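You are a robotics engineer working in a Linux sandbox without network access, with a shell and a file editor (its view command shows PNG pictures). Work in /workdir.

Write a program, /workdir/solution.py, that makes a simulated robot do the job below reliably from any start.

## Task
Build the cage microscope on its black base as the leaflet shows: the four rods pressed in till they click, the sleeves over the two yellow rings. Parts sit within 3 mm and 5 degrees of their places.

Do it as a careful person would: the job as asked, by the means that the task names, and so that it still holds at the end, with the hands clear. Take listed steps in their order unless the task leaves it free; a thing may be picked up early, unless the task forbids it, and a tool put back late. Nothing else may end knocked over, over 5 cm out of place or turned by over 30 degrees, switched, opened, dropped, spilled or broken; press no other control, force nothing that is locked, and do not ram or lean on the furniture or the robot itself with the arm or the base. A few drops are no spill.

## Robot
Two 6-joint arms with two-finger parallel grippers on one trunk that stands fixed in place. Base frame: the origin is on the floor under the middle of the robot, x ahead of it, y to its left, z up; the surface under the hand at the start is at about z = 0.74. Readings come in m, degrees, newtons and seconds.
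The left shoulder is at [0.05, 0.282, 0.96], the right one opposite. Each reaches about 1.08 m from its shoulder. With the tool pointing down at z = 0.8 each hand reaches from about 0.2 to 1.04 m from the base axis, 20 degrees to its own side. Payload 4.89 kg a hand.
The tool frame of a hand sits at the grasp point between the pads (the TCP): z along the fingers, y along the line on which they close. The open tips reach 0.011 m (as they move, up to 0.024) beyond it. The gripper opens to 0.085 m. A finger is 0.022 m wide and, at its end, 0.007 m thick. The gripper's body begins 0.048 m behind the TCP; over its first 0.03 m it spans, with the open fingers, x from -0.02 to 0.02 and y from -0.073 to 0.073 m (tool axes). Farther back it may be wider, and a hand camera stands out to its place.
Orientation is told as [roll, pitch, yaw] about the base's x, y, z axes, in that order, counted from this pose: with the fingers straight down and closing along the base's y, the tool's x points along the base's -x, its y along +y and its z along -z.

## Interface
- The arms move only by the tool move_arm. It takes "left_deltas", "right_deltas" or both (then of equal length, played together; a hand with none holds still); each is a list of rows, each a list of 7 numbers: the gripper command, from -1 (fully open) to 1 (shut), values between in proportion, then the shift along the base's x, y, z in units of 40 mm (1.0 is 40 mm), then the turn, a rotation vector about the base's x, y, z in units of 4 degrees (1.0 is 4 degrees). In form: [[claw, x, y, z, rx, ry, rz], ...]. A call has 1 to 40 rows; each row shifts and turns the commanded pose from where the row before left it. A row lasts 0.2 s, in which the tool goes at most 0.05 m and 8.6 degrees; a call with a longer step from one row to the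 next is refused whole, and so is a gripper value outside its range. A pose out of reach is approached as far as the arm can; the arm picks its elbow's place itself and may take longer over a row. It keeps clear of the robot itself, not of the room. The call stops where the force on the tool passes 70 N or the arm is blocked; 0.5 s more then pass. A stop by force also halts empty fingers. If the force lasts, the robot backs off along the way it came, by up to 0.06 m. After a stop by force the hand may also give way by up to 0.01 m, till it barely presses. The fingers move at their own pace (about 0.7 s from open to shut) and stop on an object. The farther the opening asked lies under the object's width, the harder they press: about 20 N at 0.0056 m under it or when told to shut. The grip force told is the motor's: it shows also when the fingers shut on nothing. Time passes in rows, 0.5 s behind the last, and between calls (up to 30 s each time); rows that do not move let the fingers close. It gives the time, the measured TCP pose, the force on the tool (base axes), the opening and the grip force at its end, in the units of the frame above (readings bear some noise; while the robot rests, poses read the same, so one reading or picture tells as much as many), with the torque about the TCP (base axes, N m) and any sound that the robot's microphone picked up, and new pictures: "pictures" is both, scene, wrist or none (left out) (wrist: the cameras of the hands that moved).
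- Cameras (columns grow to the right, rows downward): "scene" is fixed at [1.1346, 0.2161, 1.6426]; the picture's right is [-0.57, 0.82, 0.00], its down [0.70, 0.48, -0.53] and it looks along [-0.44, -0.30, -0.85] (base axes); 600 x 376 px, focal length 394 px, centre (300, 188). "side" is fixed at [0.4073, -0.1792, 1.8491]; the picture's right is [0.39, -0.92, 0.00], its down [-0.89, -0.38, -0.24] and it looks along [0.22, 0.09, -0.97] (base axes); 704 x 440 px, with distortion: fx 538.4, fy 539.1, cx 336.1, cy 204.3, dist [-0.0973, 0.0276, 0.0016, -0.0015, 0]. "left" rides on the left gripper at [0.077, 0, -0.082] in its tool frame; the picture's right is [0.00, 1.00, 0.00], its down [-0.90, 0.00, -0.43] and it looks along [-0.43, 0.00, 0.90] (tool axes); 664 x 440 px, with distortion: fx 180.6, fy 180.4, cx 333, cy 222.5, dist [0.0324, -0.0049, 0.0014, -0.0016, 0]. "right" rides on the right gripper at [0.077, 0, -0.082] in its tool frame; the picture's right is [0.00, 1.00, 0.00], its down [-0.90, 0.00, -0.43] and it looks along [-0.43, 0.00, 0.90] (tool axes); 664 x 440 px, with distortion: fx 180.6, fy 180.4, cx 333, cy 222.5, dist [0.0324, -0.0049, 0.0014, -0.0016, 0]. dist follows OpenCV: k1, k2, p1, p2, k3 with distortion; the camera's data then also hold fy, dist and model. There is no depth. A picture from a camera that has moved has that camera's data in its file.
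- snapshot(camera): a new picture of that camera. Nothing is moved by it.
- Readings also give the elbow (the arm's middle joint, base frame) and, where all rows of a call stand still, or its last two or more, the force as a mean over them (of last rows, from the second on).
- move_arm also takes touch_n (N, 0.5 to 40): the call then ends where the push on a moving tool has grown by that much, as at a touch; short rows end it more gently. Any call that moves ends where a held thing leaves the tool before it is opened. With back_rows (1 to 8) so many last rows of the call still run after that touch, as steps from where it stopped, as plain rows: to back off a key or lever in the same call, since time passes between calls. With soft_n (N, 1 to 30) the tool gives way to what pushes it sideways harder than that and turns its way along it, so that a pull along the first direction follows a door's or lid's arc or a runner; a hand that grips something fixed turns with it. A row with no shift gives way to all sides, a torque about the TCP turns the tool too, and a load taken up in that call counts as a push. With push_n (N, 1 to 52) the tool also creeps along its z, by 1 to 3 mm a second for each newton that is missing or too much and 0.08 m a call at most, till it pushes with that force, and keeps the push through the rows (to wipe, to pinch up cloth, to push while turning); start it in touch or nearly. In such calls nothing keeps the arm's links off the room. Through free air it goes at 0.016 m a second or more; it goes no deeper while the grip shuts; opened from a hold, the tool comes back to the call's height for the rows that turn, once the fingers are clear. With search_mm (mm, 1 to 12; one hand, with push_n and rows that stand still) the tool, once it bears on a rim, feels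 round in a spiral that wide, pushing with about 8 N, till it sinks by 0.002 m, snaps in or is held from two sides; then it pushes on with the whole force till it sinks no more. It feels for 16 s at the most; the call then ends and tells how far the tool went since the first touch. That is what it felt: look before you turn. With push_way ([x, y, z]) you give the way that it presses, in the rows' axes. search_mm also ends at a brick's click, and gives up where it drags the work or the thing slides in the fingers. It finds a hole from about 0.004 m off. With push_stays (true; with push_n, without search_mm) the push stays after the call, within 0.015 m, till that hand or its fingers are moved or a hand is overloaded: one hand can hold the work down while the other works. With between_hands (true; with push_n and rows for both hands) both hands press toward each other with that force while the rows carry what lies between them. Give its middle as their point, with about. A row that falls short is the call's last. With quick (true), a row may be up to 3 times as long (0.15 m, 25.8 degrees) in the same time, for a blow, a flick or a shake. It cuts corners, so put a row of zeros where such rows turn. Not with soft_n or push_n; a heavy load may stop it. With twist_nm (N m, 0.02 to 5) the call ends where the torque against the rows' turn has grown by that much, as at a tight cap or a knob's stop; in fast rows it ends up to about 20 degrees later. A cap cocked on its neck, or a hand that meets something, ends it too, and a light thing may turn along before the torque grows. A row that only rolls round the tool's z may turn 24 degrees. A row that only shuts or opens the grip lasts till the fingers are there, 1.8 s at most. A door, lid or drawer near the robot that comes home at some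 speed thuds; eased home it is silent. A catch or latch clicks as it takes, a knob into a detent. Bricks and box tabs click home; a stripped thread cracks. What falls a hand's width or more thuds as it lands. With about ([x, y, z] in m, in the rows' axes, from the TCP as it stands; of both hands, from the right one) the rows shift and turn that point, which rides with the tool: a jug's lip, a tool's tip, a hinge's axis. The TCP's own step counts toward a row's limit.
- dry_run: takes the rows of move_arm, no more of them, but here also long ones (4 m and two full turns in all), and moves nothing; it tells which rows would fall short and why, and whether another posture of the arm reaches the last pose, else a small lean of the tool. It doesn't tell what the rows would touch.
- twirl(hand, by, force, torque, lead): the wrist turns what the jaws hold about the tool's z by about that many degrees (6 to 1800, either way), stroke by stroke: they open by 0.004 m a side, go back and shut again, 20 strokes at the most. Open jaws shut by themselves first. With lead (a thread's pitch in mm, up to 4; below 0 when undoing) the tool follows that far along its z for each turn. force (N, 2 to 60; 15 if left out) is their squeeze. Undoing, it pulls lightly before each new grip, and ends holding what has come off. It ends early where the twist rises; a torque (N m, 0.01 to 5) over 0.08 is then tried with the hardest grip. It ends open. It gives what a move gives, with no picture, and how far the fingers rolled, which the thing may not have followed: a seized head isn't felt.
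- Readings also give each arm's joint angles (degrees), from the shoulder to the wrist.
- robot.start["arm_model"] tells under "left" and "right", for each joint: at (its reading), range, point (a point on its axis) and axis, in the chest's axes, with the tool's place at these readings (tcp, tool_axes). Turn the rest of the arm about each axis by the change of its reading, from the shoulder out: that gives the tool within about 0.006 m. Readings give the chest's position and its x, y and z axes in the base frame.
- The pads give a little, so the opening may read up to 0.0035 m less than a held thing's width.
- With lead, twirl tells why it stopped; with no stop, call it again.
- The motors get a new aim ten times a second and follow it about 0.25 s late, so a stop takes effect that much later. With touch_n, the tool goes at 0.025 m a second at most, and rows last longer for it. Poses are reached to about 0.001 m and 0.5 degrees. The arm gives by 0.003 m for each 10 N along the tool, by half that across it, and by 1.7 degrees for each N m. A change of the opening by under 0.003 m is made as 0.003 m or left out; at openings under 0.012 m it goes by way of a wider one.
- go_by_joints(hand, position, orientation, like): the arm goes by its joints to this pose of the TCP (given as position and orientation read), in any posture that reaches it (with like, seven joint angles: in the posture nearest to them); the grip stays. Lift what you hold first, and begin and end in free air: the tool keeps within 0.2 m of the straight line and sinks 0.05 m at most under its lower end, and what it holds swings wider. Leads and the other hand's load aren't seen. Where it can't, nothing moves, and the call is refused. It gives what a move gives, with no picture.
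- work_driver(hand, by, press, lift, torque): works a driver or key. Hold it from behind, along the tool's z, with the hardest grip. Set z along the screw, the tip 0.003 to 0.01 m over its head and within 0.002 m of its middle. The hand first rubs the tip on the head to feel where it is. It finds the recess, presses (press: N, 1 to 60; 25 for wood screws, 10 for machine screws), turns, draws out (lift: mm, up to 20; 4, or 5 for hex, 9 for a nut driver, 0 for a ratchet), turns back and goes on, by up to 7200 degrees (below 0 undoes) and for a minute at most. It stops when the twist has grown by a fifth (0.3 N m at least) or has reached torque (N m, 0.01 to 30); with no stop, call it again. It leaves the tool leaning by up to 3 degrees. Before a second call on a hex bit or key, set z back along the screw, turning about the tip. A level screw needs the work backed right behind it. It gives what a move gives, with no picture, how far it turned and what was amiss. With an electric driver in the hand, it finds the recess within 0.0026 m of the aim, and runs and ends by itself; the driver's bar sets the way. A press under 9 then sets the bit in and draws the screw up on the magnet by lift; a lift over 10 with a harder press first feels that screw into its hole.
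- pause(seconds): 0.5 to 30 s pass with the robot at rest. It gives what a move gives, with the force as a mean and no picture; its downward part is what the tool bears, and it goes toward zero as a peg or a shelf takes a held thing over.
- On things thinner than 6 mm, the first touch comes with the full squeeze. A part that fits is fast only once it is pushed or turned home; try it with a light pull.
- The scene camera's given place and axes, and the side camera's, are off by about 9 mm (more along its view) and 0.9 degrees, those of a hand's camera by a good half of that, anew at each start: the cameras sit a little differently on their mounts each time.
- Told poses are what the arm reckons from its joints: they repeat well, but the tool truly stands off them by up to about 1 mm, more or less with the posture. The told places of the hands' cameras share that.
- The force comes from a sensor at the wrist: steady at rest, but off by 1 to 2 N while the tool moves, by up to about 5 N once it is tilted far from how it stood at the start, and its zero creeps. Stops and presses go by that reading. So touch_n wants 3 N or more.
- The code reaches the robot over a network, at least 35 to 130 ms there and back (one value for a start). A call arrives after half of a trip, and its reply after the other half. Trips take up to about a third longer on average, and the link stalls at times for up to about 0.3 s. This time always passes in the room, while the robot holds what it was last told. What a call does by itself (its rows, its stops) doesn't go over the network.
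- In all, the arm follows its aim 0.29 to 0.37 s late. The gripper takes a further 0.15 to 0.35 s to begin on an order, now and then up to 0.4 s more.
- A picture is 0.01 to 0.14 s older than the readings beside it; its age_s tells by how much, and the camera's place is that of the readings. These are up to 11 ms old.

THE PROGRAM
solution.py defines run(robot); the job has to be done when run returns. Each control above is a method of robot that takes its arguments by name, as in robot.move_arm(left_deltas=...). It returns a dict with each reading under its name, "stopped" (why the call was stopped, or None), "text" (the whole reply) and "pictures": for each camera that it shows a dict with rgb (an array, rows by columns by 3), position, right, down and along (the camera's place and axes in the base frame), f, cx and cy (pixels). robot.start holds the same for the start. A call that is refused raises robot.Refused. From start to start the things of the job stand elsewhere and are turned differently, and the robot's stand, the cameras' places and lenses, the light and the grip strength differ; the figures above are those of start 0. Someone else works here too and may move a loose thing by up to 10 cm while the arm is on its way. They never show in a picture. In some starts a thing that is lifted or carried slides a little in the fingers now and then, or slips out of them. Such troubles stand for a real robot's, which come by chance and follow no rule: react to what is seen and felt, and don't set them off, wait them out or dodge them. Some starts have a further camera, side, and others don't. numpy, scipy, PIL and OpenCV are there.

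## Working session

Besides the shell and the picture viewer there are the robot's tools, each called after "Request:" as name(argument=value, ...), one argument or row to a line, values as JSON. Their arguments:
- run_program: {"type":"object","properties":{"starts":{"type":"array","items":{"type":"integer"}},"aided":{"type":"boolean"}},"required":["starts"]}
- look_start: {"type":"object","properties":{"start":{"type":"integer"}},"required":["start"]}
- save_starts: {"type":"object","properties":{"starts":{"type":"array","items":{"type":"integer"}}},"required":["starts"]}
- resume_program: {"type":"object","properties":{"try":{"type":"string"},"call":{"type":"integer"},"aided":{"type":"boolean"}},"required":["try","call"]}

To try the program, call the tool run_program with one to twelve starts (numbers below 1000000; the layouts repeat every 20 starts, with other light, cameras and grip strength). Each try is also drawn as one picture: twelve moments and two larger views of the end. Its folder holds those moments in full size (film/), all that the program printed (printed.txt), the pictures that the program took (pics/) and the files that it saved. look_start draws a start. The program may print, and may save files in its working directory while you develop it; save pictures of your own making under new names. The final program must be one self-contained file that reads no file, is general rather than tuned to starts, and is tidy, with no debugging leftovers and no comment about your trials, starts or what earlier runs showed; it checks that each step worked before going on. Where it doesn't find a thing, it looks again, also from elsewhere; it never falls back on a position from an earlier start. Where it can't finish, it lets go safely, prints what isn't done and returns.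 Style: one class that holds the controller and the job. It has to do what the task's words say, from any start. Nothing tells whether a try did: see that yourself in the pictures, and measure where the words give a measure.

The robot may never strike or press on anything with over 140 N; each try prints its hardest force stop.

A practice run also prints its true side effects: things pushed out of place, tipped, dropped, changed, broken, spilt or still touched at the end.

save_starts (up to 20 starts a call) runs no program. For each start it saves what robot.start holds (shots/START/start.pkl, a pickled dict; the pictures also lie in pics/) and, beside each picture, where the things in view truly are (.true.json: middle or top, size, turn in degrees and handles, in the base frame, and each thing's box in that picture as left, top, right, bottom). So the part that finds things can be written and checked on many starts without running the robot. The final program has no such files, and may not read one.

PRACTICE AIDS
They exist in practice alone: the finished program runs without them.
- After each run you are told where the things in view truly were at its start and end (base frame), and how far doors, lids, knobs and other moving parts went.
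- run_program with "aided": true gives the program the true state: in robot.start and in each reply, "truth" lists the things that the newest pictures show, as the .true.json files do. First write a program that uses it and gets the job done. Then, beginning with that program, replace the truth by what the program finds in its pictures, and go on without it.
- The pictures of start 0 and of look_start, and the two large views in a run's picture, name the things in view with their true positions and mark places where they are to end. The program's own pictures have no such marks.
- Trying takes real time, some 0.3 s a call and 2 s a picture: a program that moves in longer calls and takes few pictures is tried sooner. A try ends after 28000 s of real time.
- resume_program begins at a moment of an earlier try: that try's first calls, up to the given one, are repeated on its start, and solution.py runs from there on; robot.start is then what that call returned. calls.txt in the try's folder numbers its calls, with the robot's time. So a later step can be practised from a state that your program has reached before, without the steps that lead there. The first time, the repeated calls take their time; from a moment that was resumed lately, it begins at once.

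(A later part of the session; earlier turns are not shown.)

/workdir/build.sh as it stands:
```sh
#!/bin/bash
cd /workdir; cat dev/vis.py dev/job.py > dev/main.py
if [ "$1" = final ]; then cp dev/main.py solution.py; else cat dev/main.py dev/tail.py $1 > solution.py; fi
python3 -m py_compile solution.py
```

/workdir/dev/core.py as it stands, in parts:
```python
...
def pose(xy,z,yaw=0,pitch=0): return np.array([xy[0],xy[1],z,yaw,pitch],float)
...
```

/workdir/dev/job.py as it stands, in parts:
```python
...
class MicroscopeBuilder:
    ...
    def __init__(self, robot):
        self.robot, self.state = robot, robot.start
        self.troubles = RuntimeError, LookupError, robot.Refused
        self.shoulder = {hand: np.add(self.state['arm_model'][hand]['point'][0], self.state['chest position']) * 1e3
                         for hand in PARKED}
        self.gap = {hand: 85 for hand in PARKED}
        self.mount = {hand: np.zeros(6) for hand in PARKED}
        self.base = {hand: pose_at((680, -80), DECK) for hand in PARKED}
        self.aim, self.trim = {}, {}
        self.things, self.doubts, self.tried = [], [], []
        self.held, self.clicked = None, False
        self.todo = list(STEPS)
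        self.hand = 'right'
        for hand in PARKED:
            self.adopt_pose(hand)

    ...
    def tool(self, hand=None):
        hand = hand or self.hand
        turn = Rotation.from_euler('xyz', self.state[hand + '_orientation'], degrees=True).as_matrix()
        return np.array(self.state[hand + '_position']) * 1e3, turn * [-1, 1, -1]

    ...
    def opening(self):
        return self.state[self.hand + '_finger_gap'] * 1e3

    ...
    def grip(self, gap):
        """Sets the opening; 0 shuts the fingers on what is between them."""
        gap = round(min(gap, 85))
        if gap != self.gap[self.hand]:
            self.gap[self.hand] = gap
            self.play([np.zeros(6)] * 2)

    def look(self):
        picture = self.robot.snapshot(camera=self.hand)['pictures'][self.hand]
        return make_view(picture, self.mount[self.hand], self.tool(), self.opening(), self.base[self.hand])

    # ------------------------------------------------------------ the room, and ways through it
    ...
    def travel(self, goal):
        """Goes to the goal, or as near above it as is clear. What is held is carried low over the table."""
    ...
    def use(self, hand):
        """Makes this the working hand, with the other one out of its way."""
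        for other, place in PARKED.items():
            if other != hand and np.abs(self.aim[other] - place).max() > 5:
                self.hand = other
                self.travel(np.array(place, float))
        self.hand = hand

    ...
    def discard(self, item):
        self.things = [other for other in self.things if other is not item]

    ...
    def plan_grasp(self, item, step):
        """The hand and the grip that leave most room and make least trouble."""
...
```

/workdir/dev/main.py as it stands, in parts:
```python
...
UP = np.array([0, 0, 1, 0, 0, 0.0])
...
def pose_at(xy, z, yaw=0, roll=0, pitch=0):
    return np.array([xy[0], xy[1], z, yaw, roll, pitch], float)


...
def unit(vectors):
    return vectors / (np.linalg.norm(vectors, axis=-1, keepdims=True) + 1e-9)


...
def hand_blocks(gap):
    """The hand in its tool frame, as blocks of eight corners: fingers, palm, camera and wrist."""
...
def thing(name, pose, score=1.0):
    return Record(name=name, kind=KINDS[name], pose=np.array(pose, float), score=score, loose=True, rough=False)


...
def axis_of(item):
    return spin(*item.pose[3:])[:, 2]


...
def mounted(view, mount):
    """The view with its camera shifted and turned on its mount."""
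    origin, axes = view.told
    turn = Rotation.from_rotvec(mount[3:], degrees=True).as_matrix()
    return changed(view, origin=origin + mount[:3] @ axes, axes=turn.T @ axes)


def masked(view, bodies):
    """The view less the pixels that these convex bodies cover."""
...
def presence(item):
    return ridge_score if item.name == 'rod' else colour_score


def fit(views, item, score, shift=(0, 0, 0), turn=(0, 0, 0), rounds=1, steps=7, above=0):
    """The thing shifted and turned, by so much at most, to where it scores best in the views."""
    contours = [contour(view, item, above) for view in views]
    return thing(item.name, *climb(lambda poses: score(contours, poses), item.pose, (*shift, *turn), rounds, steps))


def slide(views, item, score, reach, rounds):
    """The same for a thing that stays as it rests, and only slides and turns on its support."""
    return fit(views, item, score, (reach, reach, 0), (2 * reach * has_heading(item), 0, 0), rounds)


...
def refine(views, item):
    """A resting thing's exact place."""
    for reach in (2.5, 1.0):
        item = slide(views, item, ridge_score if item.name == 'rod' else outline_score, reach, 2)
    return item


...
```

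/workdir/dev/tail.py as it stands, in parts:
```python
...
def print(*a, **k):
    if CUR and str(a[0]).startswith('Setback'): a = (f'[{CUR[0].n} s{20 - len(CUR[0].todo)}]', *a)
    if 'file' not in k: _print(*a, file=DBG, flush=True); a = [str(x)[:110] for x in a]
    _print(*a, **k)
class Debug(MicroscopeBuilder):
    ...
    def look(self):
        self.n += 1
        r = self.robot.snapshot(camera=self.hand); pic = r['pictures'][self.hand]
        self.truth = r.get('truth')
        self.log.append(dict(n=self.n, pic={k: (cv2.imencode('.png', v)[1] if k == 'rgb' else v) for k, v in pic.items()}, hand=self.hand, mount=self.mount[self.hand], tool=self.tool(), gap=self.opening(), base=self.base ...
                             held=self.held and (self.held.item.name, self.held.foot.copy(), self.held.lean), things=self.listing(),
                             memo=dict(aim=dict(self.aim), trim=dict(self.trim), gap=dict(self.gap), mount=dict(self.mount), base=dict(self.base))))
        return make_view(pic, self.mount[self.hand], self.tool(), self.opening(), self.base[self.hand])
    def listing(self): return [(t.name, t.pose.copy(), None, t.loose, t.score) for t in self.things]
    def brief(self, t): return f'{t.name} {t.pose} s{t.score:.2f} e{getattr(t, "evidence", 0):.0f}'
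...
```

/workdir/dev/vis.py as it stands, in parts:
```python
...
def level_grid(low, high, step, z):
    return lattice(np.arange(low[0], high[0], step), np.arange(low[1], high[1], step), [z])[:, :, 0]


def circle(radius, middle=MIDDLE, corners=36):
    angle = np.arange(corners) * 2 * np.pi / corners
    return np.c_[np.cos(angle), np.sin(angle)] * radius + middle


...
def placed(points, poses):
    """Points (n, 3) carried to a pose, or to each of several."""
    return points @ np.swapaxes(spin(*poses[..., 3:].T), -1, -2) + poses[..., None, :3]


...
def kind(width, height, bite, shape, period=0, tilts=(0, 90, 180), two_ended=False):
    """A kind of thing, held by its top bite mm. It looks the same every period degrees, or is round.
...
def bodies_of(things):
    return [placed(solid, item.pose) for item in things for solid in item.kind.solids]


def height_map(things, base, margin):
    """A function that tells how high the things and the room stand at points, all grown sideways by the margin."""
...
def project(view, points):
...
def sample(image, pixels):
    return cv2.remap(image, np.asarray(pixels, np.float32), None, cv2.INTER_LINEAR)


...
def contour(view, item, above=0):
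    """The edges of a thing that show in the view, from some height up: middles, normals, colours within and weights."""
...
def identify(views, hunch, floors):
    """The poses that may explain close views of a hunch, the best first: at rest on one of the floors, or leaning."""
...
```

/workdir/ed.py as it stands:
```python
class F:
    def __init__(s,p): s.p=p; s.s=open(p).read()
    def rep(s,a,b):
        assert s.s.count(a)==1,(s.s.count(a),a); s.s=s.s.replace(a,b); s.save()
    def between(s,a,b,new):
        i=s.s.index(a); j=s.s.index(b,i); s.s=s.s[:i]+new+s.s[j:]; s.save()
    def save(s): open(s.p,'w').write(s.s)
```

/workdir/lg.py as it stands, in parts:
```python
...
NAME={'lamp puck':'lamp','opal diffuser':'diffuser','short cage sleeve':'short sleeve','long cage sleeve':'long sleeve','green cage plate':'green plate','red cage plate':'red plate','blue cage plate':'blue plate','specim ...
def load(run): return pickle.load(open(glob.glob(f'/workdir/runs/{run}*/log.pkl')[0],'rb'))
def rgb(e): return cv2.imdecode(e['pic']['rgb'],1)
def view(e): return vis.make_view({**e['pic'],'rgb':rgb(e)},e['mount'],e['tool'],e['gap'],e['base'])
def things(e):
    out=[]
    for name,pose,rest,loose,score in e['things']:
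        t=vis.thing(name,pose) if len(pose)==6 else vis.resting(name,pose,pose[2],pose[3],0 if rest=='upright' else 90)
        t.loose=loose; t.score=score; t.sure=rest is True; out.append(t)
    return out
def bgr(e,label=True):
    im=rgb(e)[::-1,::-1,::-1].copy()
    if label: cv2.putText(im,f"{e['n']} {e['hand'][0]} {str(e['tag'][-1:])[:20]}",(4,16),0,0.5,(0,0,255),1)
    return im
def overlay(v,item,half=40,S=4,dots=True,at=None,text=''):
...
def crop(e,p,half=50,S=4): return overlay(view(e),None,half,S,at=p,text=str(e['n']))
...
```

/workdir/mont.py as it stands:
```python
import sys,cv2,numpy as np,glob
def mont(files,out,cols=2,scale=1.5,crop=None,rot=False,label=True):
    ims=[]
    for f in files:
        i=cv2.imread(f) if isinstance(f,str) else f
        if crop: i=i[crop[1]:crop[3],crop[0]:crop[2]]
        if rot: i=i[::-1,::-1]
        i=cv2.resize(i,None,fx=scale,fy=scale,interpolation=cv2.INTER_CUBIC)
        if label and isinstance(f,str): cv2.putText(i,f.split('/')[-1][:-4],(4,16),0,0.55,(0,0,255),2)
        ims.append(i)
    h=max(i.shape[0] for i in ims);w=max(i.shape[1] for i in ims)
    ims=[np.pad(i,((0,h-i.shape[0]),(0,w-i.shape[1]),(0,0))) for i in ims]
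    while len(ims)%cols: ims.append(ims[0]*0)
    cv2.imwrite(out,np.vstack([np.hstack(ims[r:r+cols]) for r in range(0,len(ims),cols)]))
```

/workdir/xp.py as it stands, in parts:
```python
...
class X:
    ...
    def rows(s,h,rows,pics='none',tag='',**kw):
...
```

View /workdir/v/a.png

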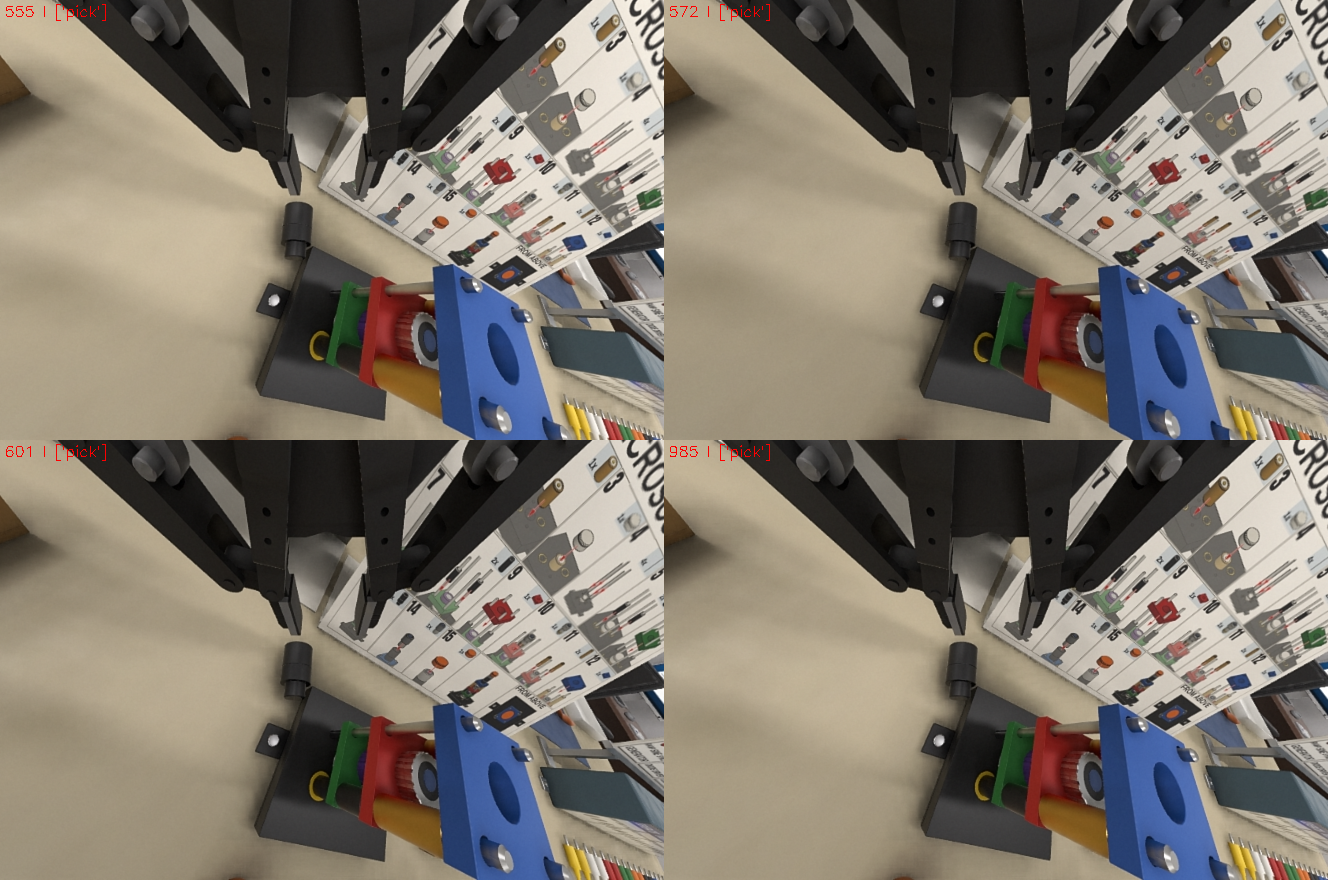

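```bash
cd /workdir && export OMP_NUM_THREADS=1 OPENBLAS_NUM_THREADS=1 && python3 - <<'E'
from lg import *
from scipy.spatial.transform import Rotation
L=load('031_start114')
ims=[]
for k,e in enumerate(L):
    if e['n'] in (555,572,601):
        v=view(e)
        print(e['memo']['aim'][e['hand']], [t for t in e['truth'] if 'tube' in t['name']])
        item=vis.thing('draw tube',[728.2,54.4,754.9,17.5,0,90],0.82)
        seen=vis.slide([v],item,vis.colour_score,7,3)
        print(seen.pose,seen.score, vis.fit([v],item,vis.colour_score).score)
        ims+= [overlay(v,item),overlay(v,seen)]
mont(ims,'v/a.png',4,1)
E
```

```text
[739.1  69.5 839.6  17.5 -30.    0. ] [{'name': 'draw tube', 'centre': [0.728, 0.054, 0.755], 'size': [0.03, 0.03, 0.054], 'yaw': 107.0, 'tilt': 90, 'foot_top_z': [0.737, 0.772]}]
[724.4  61.4 754.9   2.8   0.   90. ] 0.012114270010897009 0.0
[739.4  69.5 839.5  17.6 -30.    0. ] [{'name': 'draw tube', 'centre': [0.728, 0.054, 0.755], 'size': [0.03, 0.03, 0.054], 'yaw': 107.0, 'tilt': 90, 'foot_top_z': [0.737, 0.772]}]
[717.3  43.5 754.9  -4.3   0.   90. ] 0.0 0.0
[739.   69.5 839.5  17.6 -30.    0. ] [{'name': 'draw tube', 'centre': [0.728, 0.054, 0.755], 'size': [0.03, 0.03, 0.054], 'yaw': 107.0, 'tilt': 90, 'foot_top_z': [0.737, 0.772]}]
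[723.2  56.7 754.9  28.3   0.   90. ] 0.002199708910190038 0.0
```

View /workdir/v/a.png

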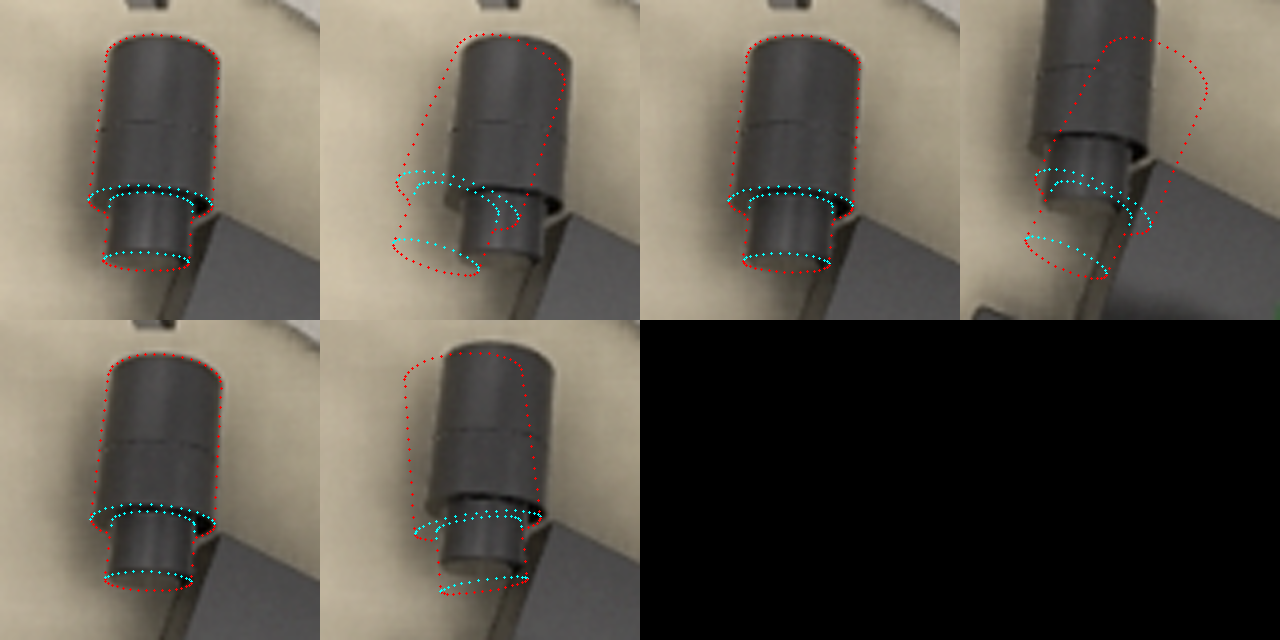

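```bash
cd /workdir && sed -n 352,395p dev/vis.py; export OMP_NUM_THREADS=1 OPENBLAS_NUM_THREADS=1 && python3 - <<'E'
from lg import *
np.set_printoptions(precision=2)
L=load('031_start114')
for k,e in enumerate(L):
    if e['n'] in (555,569,572):
        v=view(e)
        pixels = vis.project(v, vis.level_grid(*(vis.BAY + e['base'][:2]), 8, 740))
        on=vis.sample(v.rgb,pixels)[vis.sample(v.clear,pixels)>0.99]
        print(e['n'],len(on),np.median(on,0))
        for p in ([735,57,770],[735,90,740],[700,120,740]):
            q=vis.project(v,np.array(p,float)).astype(int); print(p,q,v.rgb[q[1],q[0]],v.tint[q[1],q[0]])
E
```

```text
def make_view(picture, mount, tool, gap, middle):
    """A picture with its camera, the pixels that the hand leaves clear, and its colours relative to the table."""
    told = np.array(picture['position']) * 1e3, np.array([picture[k] for k in ('right', 'down', 'along')])
    rgb = np.asarray(picture['rgb'], np.float32) + 6
    view = Record(told=told, focal=np.array([picture['f'], picture.get('fy', picture['f'])]), rgb=rgb,
                  centre=np.array([picture['cx'], picture['cy']]), dist=picture.get('dist', np.zeros(5)),
                  clear=np.ones(rgb.shape[:2], np.float32))
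    view = masked(mounted(view, mount), tool[0] + hand_blocks(gap)[:7] @ tool[1].T)

    pixels = project(view, level_grid(*(BAY + middle[:2]), 8, TABLE))
    on_table = sample(rgb, pixels)[sample(view.clear, pixels) > 0.99]
    table = np.median(on_table if len(on_table) else rgb[view.clear > 0], axis=0)
    small = cv2.resize(rgb / table, None, fx=0.25, fy=0.25, interpolation=cv2.INTER_AREA)
    level = small.mean(-1, keepdims=True)
    plain = (np.abs(small / level - 1).max(-1, keepdims=True) < 0.06) & (np.abs(np.log(level)) < 0.3)
    weight = cv2.GaussianBlur(plain.astype(np.float32), (0, 0), 8)[..., None]
    light = (cv2.GaussianBlur(small * plain, (0, 0), 8) + 0.02) / (weight + 0.02)
    ratio = rgb / table / cv2.resize(light, view.clear.shape[::-1])
    red, green, blue = np.moveaxis(ratio, -1, 0) / (ratio.mean(-1) + 0.1)
    view.tint = np.dstack([np.log(ratio.mean(-1)), red - green, blue - (red + green) / 2])
    view.soft = cv2.GaussianBlur(np.sqrt(ratio), (0, 0), 0.7)
    return view


def likeness(tint, low, high):
    excess = np.maximum(low - tint, tint - high) / COLOUR_SLACK
    return np.clip(1 - excess.max(-1), 0, 1)


# ---------------------------------------------------------------- the base and the cameras' mounts

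def find_base(view):
    """The pose at which the view is most like a dark square with two bright rings, and how like."""
    grid = level_grid((350, -450), (1050, 400), 2.0, DECK)
    seen = sample(view.rgb[..., :2].min(-1), project(view, grid))
    results = []
    for yaw in range(-20, 21, 2):
        local = level_grid((-70, -70), (71, 71), 2.0, 0) @ spin(yaw)
        pattern = 0.5 * (np.abs(local).max(-1) > 55) + sum(np.abs(apart(local, ring) - 8.3) < 1.8 for ring in RINGS)
        match = cv2.matchTemplate(seen, cv2.GaussianBlur(pattern.astype(np.float32), (0, 0), 0.8), cv2.TM_CCOEFF_NORMED)
        results.append((pose_at(grid[35:-35, 35:-35].reshape(-1, 3)[match.argmax()], DECK, yaw), match.max()))
    return max(results, key=lambda result: result[1])


555 2285 [105.46 117.19 140.88]
[735, 57, 770] [360 219] [58. 56. 56.] [-0.74  0.13 -0.2 ]
[735, 90, 740] [399 224] [185. 172. 146.] [ 0.35  0.19 -0.38]
[700, 120, 740] [451 209] [209. 195. 167.] [ 0.48  0.19 -0.37]
569 1506 [111.11 107.96 137.36]
[735, 57, 770] [327 240] [94. 92. 92.] [-0.24 -0.01 -0.2 ]
[735, 90, 740] [334 251] [179. 167. 145.] [ 0.34  0.04 -0.35]
[700, 120, 740] [368 267] [182. 170. 148.] [ 0.36  0.04 -0.35]
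572 2267 [ 91.66 106.96 129.41]
[735, 57, 770] [360 219] [52. 51. 51.] [-0.74  0.16 -0.22]
[735, 90, 740] [399 224] [172. 159. 135.] [ 0.38  0.25 -0.41]
[700, 120, 740] [451 208] [192. 179. 154.] [ 0.5   0.24 -0.4 ]
```

```bash
cd /workdir && export OMP_NUM_THREADS=1 OPENBLAS_NUM_THREADS=1 && cat > h1.py <<'E'
from lg import *
np.set_printoptions(precision=3)
import collections
for run in sys.argv[1:]:
    L=load(run); hue={}; rows=[]
    for e in L:
        im=rgb(e).astype(np.float32)+6; pic=e['pic']
        told = np.array(pic['position']) * 1e3, np.array([pic[k] for k in ('right', 'down', 'along')])
        v=vis.Record(told=told, focal=np.array([pic['f'], pic.get('fy', pic['f'])]), rgb=im, centre=np.array([pic['cx'], pic['cy']]), dist=pic.get('dist', np.zeros(5)), clear=np.ones(im.shape[:2], np.float32))
        v=vis.masked(vis.mounted(v,e['mount']), e['tool'][0] + vis.hand_blocks(e['gap'])[:7] @ e['tool'][1].T)
        pixels = vis.project(v, vis.level_grid(*(vis.BAY + e['base'][:2]), 8, 740))
        on=vis.sample(v.rgb,pixels)[vis.sample(v.clear,pixels)>0.99]
        old=np.median(on,0); h=hue.setdefault(e['hand'],vis.unit(old))
        ok=np.abs(vis.unit(on)-h).max(-1)<0.02
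        new=np.median(on[ok],0) if ok.any() else old*0
        rows.append((e['n'],e['step'],e['tag'][-1:],np.abs(vis.unit(old)-h).max(),np.abs(vis.unit(new)-h).max(),np.log(new.mean()/old.mean()),ok.sum(),ok.mean(),new.mean()))
    R=np.array([r[3:] for r in rows]); print(run,hue,'new dev pct',np.percentile(R[:,1],[50,90,100]),'min count',R[:,3].min(), 'level',np.percentile(R[:,5],[0,5,50,95,100]))
    bad=[r for r in rows if r[3]>0.015 or abs(r[5])>0.2]
    print('  bad',len(bad),'of',len(rows))
    for r in bad[:8]: print('  ',r[:3],np.array(r[3:]))
E
python3 h1.py 029_start46 029_start49 029_start52 031_start113
```

```text
029_start46 {'right': array([0.662, 0.576, 0.479], dtype=float32), 'left': array([0.629, 0.588, 0.508], dtype=float32)} new dev pct [0.002 0.003 0.004] min count 1080.0 level [140.885 148.265 170.694 188.932 197.332]
  bad 0 of 121
029_start49 {'right': array([0.631, 0.586, 0.509], dtype=float32), 'left': array([0.62 , 0.588, 0.52 ], dtype=float32)} new dev pct [0.003 0.003 0.006] min count 972.0 level [125.769 147.876 160.784 175.644 183.064]
  bad 0 of 89
029_start52 {'right': array([0.628, 0.592, 0.506], dtype=float32), 'left': array([0.625, 0.594, 0.507], dtype=float32)} new dev pct [0.002 0.003 0.005] min count 1022.0 level [151.082 159.05  174.962 200.541 202.962]
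  bad 0 of 61
031_start113 {'right': array([0.651, 0.583, 0.486], dtype=float32), 'left': array([0.642, 0.586, 0.494], dtype=float32)} new dev pct [0.002 0.003 0.004] min count 1036.0 level [150.485 164.165 179.376 195.211 216.121]
  bad 0 of 264
```

```bash
cd /workdir && export OMP_NUM_THREADS=1 OPENBLAS_NUM_THREADS=1 && python3 - <<'E'
from ed import F
v=F('dev/vis.py')
v.rep('''def make_view(picture, mount, tool, gap, middle):
    """A picture with its camera, the pixels that the hand leaves clear, and its colours relative to the table."""''',
'''def make_view(picture, mount, tool, gap, middle, hue=None):
    """A picture with its camera, the pixels that the hand leaves clear, and its colours relative to the table.

    The table's hue, from an earlier view, tells it from things that stand in front of it.
    """''')
v.rep('''    table = np.median(on_table if len(on_table) else rgb[view.clear > 0], axis=0)
''','''    if hue is not None:
        on_table = on_table[np.abs(unit(on_table) - hue).max(-1) < 0.02]
    table = np.median(on_table if len(on_table) else rgb[view.clear > 0], axis=0)
    view.hue = unit(table)
''')
j=F('dev/job.py')
j.rep('''        return make_view(picture, self.mount[self.hand], self.tool(), self.opening(), self.base[self.hand])
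''','''        view = make_view(picture, self.mount[hand], self.tool(), self.opening(), self.base[hand], self.hue.get(hand))
        self.hue.setdefault(hand, view.hue)
        return view
''')
j.rep('''        picture = self.robot.snapshot(camera=self.hand)['pictures'][self.hand]
''','''        hand = self.hand
        picture = self.robot.snapshot(camera=hand)['pictures'][hand]
''')
j.rep("self.aim, self.trim = {}, {}","self.aim, self.trim, self.hue = {}, {}, {}")
t=F('dev/tail.py')
t.rep('''        return make_view(pic, self.mount[self.hand], self.tool(), self.opening(), self.base[self.hand])
''','''        view = make_view(pic, self.mount[self.hand], self.tool(), self.opening(), self.base[self.hand], self.hue.get(self.hand))
        self.hue.setdefault(self.hand, view.hue)
        return view
''')
l=F('lg.py')
l.rep("def load(run): return pickle.load(open(glob.glob(f'/workdir/runs/{run}*/log.pkl')[0],'rb'))",
"""def load(run):
    L=pickle.load(open(glob.glob(f'/workdir/runs/{run}*/log.pkl')[0],'rb')); hue={}
    for e in L:
        if e['hand'] not in hue: hue[e['hand']]=view(e).hue
        e['hue']=hue[e['hand']]
    return L""")
l.rep("e['gap'],e['base'])","e['gap'],e['base'],e.get('hue'))")
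E
grep -n "short sleeve" runs/031_start113/dbg.txt | grep -v "decoy\|stock" | head -40 | cut -c1-190; python3 - <<'E'
from lg import *
L=load('031_start114')
for k,e in enumerate(L):
    if e['n'] in (555,572,601):
        v=view(e)
        item=vis.thing('draw tube',[728.2,54.4,754.9,17.5,0,90],0.82)
        seen=vis.slide([v],item,vis.colour_score,7,3)
        print(seen.pose,seen.score)
L=load('031_start113')
ims=[]
for k,e in enumerate(L):
    if e['n'] in (265,294,550):
        v=view(e)
        prev=[t for t in things(L[k-1]) if t.name=='short sleeve']
        print(e['n'],e['memo']['aim'][e['hand']],[t for t in e['truth'] if 'short' in t['name']])
        ims+=[bgr(e),cv2.resize(crop(e,(567,-44,767),50,4),(440,440))]
mont(ims,'v/a.png',2,1)
E
```

```text
39:[230 t495 r] picked  short sleeve [ 570.  -113.7  752.5   60.     0.     0. ] [60.  0.  0.] [ 0.2 -0.  34.5] 14.0
42:[246 t530 r] picked  short sleeve [ 533.8 -125.9  752.5    0.     0.     0. ] [0. 0. 0.] [-0.2  0.  34.2] 14.0
43:[247 t534 r] at lower_into DROP short sleeve at [-27.   4. 151.] [586.7 -15.6 925.2 -39.4   0.1  -0.1] False
44:[247 s7] Setback: DROP short sleeve at [-27.   4. 151.].
45:[262 t564 r] inspect short sleeve [567.  -43.5 767.  256.4   0.   90. ] s0.59 e0 -> short sleeve [566.8 -44.1 767.   78.3   0.   90. ] s0.67 e23
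47:[262 t564 r] did recover [567.  -43.5 872.2  80.    0.    0. ] short sleeve [566.8 -44.1 767.   78.3   0.   90. ] s0.67 e23
48:[265 s7] Setback: the short sleeve is not where it was.
51:[291 t644 r] inspect short sleeve [567.2 -42.8 767.   78.5   0.   90. ] s0.49 e0 -> short sleeve [566.7 -44.1 767.   79.5   0.   90. ] s0.63 e22
53:[291 t644 r] did recover [567.2 -42.8 896.2  80.    0.    0. ] short sleeve [566.7 -44.1 767.   79.5   0.   90. ] s0.63 e22
54:[294 s7] Setback: the short sleeve is not where it was.
57:[320 t725 r] inspect short sleeve [604.6 -80.  758.5   0.    0.    0. ] s0.41 e0 -> short sleeve [607.9 -87.3 767.  181.9   0.   90. ] s0.37 e8
59:[320 t725 r] did recover [604.6 -80.  818.5  80.    0.    0. ] short sleeve [607.9 -87.3 767.  181.9   0.   90. ] s0.37 e8
60:[326 s7] Setback: the fingers missed the short sleeve.
62:[347 t789 r] inspect short sleeve [606.4 -83.2 758.5   0.    0.    0. ] s0.45 e0 -> short sleeve [608.7 -84.2 761.6 263.2   3.1  25.4] s0.44 e5
64:[347 t789 r] did recover [606.4 -83.2 818.5  80.    0.    0. ] short sleeve [608.7 -84.2 761.6 263.2   3.1  25.4] s0.44 e5
65:[350 s7] Setback: the short sleeve is not where it was.
71:[407 t940 r] inspect short sleeve [610.3  45.7 753.  261.8   0.   90. ] s0.35 e0 -> short sleeve [609.1  48.1 758.5   0.    0.    0. ] s0.27 e6
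73:[407 t940 r] did recover [610.3  45.7 817.   80.    0.    0. ] short sleeve [609.1  48.1 758.5   0.    0.    0. ] s0.27 e6
74:[414 s7] Setback: the fingers missed the short sleeve.
77:[441 t1029 l] inspect short sleeve [605.6  41.3 772.5   0.    0.    0. ] s0.34 e0 -> short sleeve [610.5  50.5 759.9 -24.5  11.3  -0.2] s0.38 e7
79:[441 t1029 l] did recover [605.6  41.3 832.5  80.    0.    0. ] short sleeve [610.5  50.5 759.9 -24.5  11.3  -0.2] s0.38 e7
80:[447 s7] Setback: the fingers missed the short sleeve.
81:[462 t1076 l] inspect short sleeve [593.8  25.  767.  277.1   0.   90. ] s0.32 e0 -> short sleeve [609.4  42.9 754.5 -17.3  -1.4  -5.5] s0.42 e5
83:[462 t1076 l] did recover [593.8  25.  902.2  80.    0.    0. ] short sleeve [609.4  42.9 754.5 -17.3  -1.4  -5.5] s0.42 e5
84:[467 s7] Setback: something is in the way to the short sleeve.
85:[481 t1120 l] inspect short sleeve [593.8  25.9 767.   88.8   0.   90. ] s0.35 e0 -> short sleeve [608.   43.5 762.7  39.4 -14.9   5. ] s0.46 e6
87:[481 t1120 l] did recover [593.8  25.9 902.2  80.    0.    0. ] short sleeve [608.   43.5 762.7  39.4 -14.9   5. ] s0.46 e6
88:[487 s7] Setback: the fingers missed the short sleeve.
92:[547 t1278 r] inspect short sleeve [569.4 -65.  767.    0.4   0.   90. ] s0.37 e0 -> short sleeve [566.7 -44.4 767.  259.7   0.   90. ] s0.64 e24
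94:[547 t1278 r] did recover [569.4 -65.  855.6  80.    0.    0. ] short sleeve [566.7 -44.4 767.  259.7   0.   90. ] s0.64 e24
95:[550 s7] Setback: the short sleeve is not where it was.
97:[570 t1337 r] inspect short sleeve [572.5 -65.6 767.   -1.4   0.   90. ] s0.36 e0 -> short sleeve [566.9 -44.5 767.  257.5   0.   90. ] s0.64 e24
99:[570 t1337 r] did recover [572.5 -65.6 855.6  80.    0.    0. ] short sleeve [566.9 -44.5 767.  257.5   0.   90. ] s0.64 e24
100:[577 t1360 r] picked  short sleeve [ 566.6  -43.5  767.  -100.1    0.    90. ] [-100.1    0.    55. ] [ 2.5 -0.  33.2] 14.0
101:[583 t1379 r] did set_down [ 437.7 -120.3  832.7    0.     0.   -35. ] short sleeve [ 454.7 -120.3  752.5    0.     0.     0. ] s0.64 e0
102:[591 t1397 l] picked  short sleeve [588.8 113.7 752.5  45.    0.    0. ] [45.  0.  0.] [-0.2  0.  34.5] 14.0
103:[616 t1469 l] at lower_into the short sleeve does not go in [594.8   1.6 910.3 -45.    0.    0. ] True
104:[616 s7] Setback: the short sleeve does not go in.
105:[622 t1483 l] did set_down [ 684.5 -190.3  838.4    0.     0.     0. ] short sleeve [ 684.7 -190.3  752.5    0.     0.     0. ] s0.70 e0
106:[622 t1483 l] did recover [ 684.5 -190.3  838.4    0.     0.     0. ] short sleeve [ 684.7 -190.3  752.5    0.     0.     0. ] s0.70 e0
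[729.1  54.4 754.9  16.8   0.   90. ] 0.780619663067965
[729.1  54.  754.9  18.2   0.   90. ] 0.7880471040043977
[729.1  54.4 754.9  16.8   0.   90. ] 0.7897622869338189
265 [ 558.3  -58.2  906.9 -101.7   15.    55. ] [{'name': 'short cage sleeve', 'centre': [0.635, -0.04, 0.772], 'size': [0.014, 0.014, 0.025], 'yaw': 34.0, 'tilt': 0, 'foot_top_z': [0.76, 0.785]}, {'name': 'short cage sleeve', 'centre': [0.567, -0.044, 0.767], 'size': [0.014, 0.014, 0.025], 'yaw': 168.0, 'tilt': 90, 'foot_top_z': [0.758, 0.776]}, {'name': 'short cage sleeve', 'centre': [0.592, 0.15, 0.752], 'size': [0.014, 0.014, 0.025], 'yaw': 150.0, 'tilt': 0, 'foot_top_z': [0.74, 0.765]}, {'name': 'short cage sleeve', 'centre': [0.588, 0.113, 0.752], 'size': [0.014, 0.014, 0.025], 'yaw': -60.0, 'tilt': 0, 'foot_top_z': [0.74, 0.765]}]
294 [ 558.4  -58.4  906.9 -100.5   15.    55. ] [{'name': 'short cage sleeve', 'centre': [0.635, -0.04, 0.772], 'size': [0.014, 0.014, 0.025], 'yaw': 34.0, 'tilt': 0, 'foot_top_z': [0.76, 0.785]}, {'name': 'short cage sleeve', 'centre': [0.567, -0.044, 0.767], 'size': [0.014, 0.014, 0.025], 'yaw': 168.0, 'tilt': 90, 'foot_top_z': [0.758, 0.776]}, {'name': 'short cage sleeve', 'centre': [0.592, 0.15, 0.752], 'size': [0.014, 0.014, 0.025], 'yaw': 150.0, 'tilt': 0, 'foot_top_z': [0.74, 0.765]}, {'name': 'short cage sleeve', 'centre': [0.588, 0.113, 0.752], 'size': [0.014, 0.014, 0.025], 'yaw': -60.0, 'tilt': 0, 'foot_top_z': [0.74, 0.765]}]
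550 [ 558.5  -58.7  903.7 -100.3   15.    55. ] [{'name': 'short cage sleeve', 'centre': [0.635, -0.04, 0.772], 'size': [0.014, 0.014, 0.025], 'yaw': 34.0, 'tilt': 0, 'foot_top_z': [0.76, 0.785]}, {'name': 'short cage sleeve', 'centre': [0.567, -0.044, 0.767], 'size': [0.014, 0.014, 0.025], 'yaw': 168.0, 'tilt': 90, 'foot_top_z': [0.758, 0.776]}, {'name': 'short cage sleeve', 'centre': [0.592, 0.15, 0.752], 'size': [0.014, 0.014, 0.025], 'yaw': 150.0, 'tilt': 0, 'foot_top_z': [0.74, 0.765]}, {'name': 'short cage sleeve', 'centre': [0.588, 0.113, 0.752], 'size': [0.014, 0.014, 0.025], 'yaw': -60.0, 'tilt': 0, 'foot_top_z': [0.74, 0.765]}]
```

View /workdir/v/a.png

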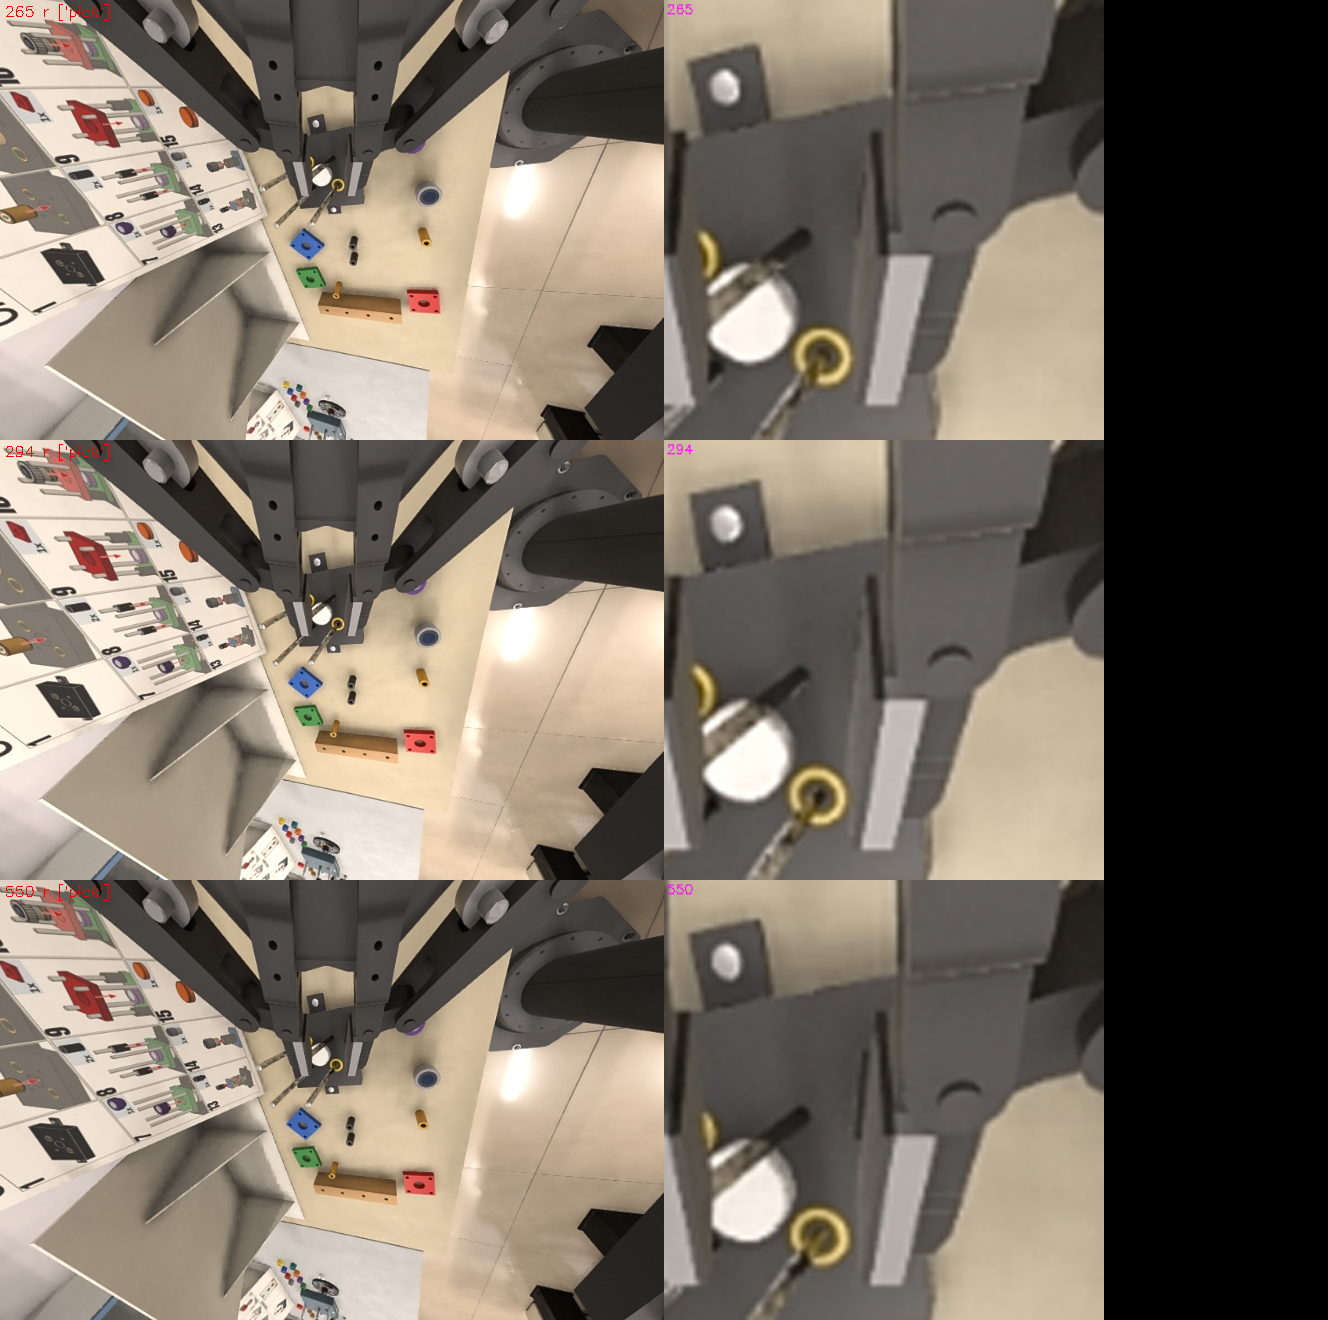

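```bash
cd /workdir && python3 - <<'E'
from ed import F
j=F('dev/job.py')
j.between('''    def pick(self, item, step):''','''        for pose in (way.pose, way.held.pose):''','''    def confirm(self, item, pose):
        """The thing's exact pose as seen with the tool at this pose, or None if it does not show where it was."""
        self.travel(pose)
        views = [self.look()]
        seen = slide(views, item, presence(item), 7, 3)
        if seen.score < 0.4 * item.score or np.linalg.norm(np.cross((seen.pose - item.pose)[:3], axis_of(item))) > 5:
            return None
        return refine(views, seen).pose

    def pick(self, item, step):
        """Takes a thing from where it rests, going by a close view of it. True if it needs no other grip after."""
        hand, way = self.plan_grasp(item, step)
        self.use(hand)
        self.grip(way.gap)
        self.tried.append(way.pose)
        seen = self.confirm(item, way.pose + 35 * UP)
        if seen is None:  # a finger may hide it
            seen = self.confirm(item, pose_at(item.pose, item.pose[2] + 60, way.pose[3] - np.copysign(45, way.pose[3])))
            if seen is not None:
                self.travel(way.pose + 35 * UP)
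        self.discard(item)
        if seen is None:
            self.tried.pop()
            self.doubts.append((item, 0.5))
            raise RuntimeError(f'the {item.name} is not where it was')
''')
E
cat q10.py q11.py
```

```text
"""collect inspect cases (non-rod) with truth"""
from lg import *
import os
cases=pickle.load(open('insp.pkl','rb')) if os.path.exists('insp.pkl') else {}
for f in sorted(glob.glob('runs/0*/log.pkl')):
    run=f.split('/')[1]
    if run in cases: continue
    cases[run]=[]
    try: L=pickle.load(open(f,'rb'))
    except Exception as e: continue
    es=[e for e in L if isinstance(e,dict) and 'things' in e and isinstance(e.get('tag'),list) and str(e['tag'][-1:])=="['inspect']" and e.get('truth')]
    for k in range(0,len(es)-2,3):
        tri=es[k:k+3]
        if tri[-1]['things'][-1][0]!='rod' and len({tuple(e['things'][-1][1]) for e in tri})==1: cases[run].append(tri)
pickle.dump(cases,open('insp.pkl','wb')); print({k:len(v) for k,v in cases.items() if v})
from lg import *
from vis import *
from multiprocessing import Pool
cv2.setNumThreads(1)
C=[(r,t) for r,v in pickle.load(open('insp.pkl','rb')).items() for t in v]
def one(k):
    run,es=C[k]; T=things(es[-1]); hunch=T.pop()
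    sup=[t for t in T if t.name in('base','rack','stand') or 'plate' in t.name]
    vs=[masked(view(e),bodies_of([t for t in T if not any(t is s for s in sup)])) for e in es]
    base=es[-1].get('memo',{}).get('base',{}).get('right',es[-1]['base'])
    floors=np.unique(height_map(sup,base,0)(hunch.pose[:2]+circle(12)).round())
    solid=height_map([s for s in sup if s.name in('base','rack')],base,0)
    def room(it): core=placed(0.6*it.kind.corners,it.pose); return (solid(core)<core[:,2]).all()
    found=[it for it in identify(vs,hunch,floors) if it.score>0.25 and it.evidence>5 and room(it)]
    tr=[t for t in es[-1]['truth'] if NAME.get(t['name'])==hunch.name and np.linalg.norm(np.array(t['centre'])*1e3-hunch.pose[:3])<30]
    if not tr: return ('ok' if not found else 'FALSE'),run,es[-1]['n'],hunch.name,found and (found[0].pose,round(found[0].score,2),round(found[0].evidence))
    t=tr[0]; c=np.array(t['centre'])*1e3
    if not found: return 'MISS',run,es[-1]['n'],hunch.name,c,t['tilt']
    f=found[0]; tilt=np.degrees(np.arccos(np.clip(axis_of(f)[2],-1,1))); dt=abs(tilt-t['tilt'])
    if f.kind.two_ended: dt=min(dt,abs(180-tilt-t['tilt']))
    err=np.linalg.norm(f.pose[:3]-c)
    return ('ok' if err<2 and dt<8 else 'OFF'),run,es[-1]['n'],hunch.name,round(err,1),round(tilt),t['tilt'],round(f.score,2),round(f.evidence)
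with Pool(2) as p: R=p.map(one,range(len(C)))
for r in R:
    if r[0]!='ok': print(*r)
print(sum(r[0]=='ok' for r in R),len(R))
```

```bash
cd /workdir && export OMP_NUM_THREADS=1 OPENBLAS_NUM_THREADS=1 && rm insp.pkl && python3 - <<'E'
from ed import F
q=F('q10.py')
q.rep("    try: L=pickle.load(open(f,'rb'))\n","    try: L=load(run)\n")
E
python3 q10.py && cat > q15.py <<'E'
from lg import *
from vis import *
from multiprocessing import Pool
cv2.setNumThreads(1)
C=[(r,t) for r,v in pickle.load(open('insp.pkl','rb')).items() for t in v]
def one(k):
    run,es=C[k]; T=things(es[-1]); hunch=T.pop()
    sup=[t for t in T if t.name in('base','rack','stand') or 'plate' in t.name]
    vs=[masked(view(e),bodies_of([t for t in T if not any(t is s for s in sup)])) for e in es]
    base=es[-1].get('memo',{}).get('base',{}).get('right',es[-1]['base'])
    floors=np.unique(height_map(sup,base,0)(hunch.pose[:2]+circle(12)).round())
    solid=height_map([s for s in sup if s.name in('base','rack')],base,0)
    def room(it): core=placed(0.6*it.kind.corners,it.pose); return (solid(core)<core[:,2]).all()
    found=[it for it in identify(vs,hunch,floors) if it.score>0.25 and room(it)]
    truth=[(NAME.get(t['name'],t['name']),np.array(t['centre'])*1e3,t.get('tilt')) for e in es for t in e['truth'] if 'centre' in t]
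    out=[(f.pose,f.score,f.evidence,fit(vs,f,edge_score).score,sum(contour(v,f).coloured.sum() for v in vs)) for f in found]
    return dict(run=run,n=es[-1]['n'],name=hunch.name,hunch=hunch.pose,found=out,truth=truth,base=base)
with Pool(2) as p: R=p.map(one,range(len(C)),chunksize=4)
pickle.dump(R,open('q15.pkl','wb'))
E
(time python3 q15.py) 2>&1 | tail -4
```

```text
{'023_start20': 1, '024_start27': 1, '024_start28': 8, '024_start37': 1, '024_start45': 1, '025_start101': 1, '025_start102': 43, '025_start103': 1, '029_start46': 5, '029_start47': 1, '029_start48': 1, '029_start49': 4, '029_start50': 1, '029_start53': 3, '030_start105': 1, '030_start108': 3, '030_start109': 6, '030_start111': 17, '031_start105': 89, '031_start112': 32, '031_start113': 23, '031_start114': 40}
Still running in the background as job /tmp/bash_jobs.1000/a3b81a9f708b (pid 8944).
```

```bash
cd /workdir; cat /tmp/bash_jobs.1000/a3b81a9f708b/rc 2>/dev/null; tail -4 /tmp/bash_jobs.1000/a3b81a9f708b/stdout | cut -c1-200; ls -la q15.pkl; pgrep -fa q15.py | head
```

```text
0

real	12m15.901s
user	23m4.060s
sys	0m0.783s
-rw-r--r-- 1 agent agent 1088033 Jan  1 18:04 q15.pkl
```

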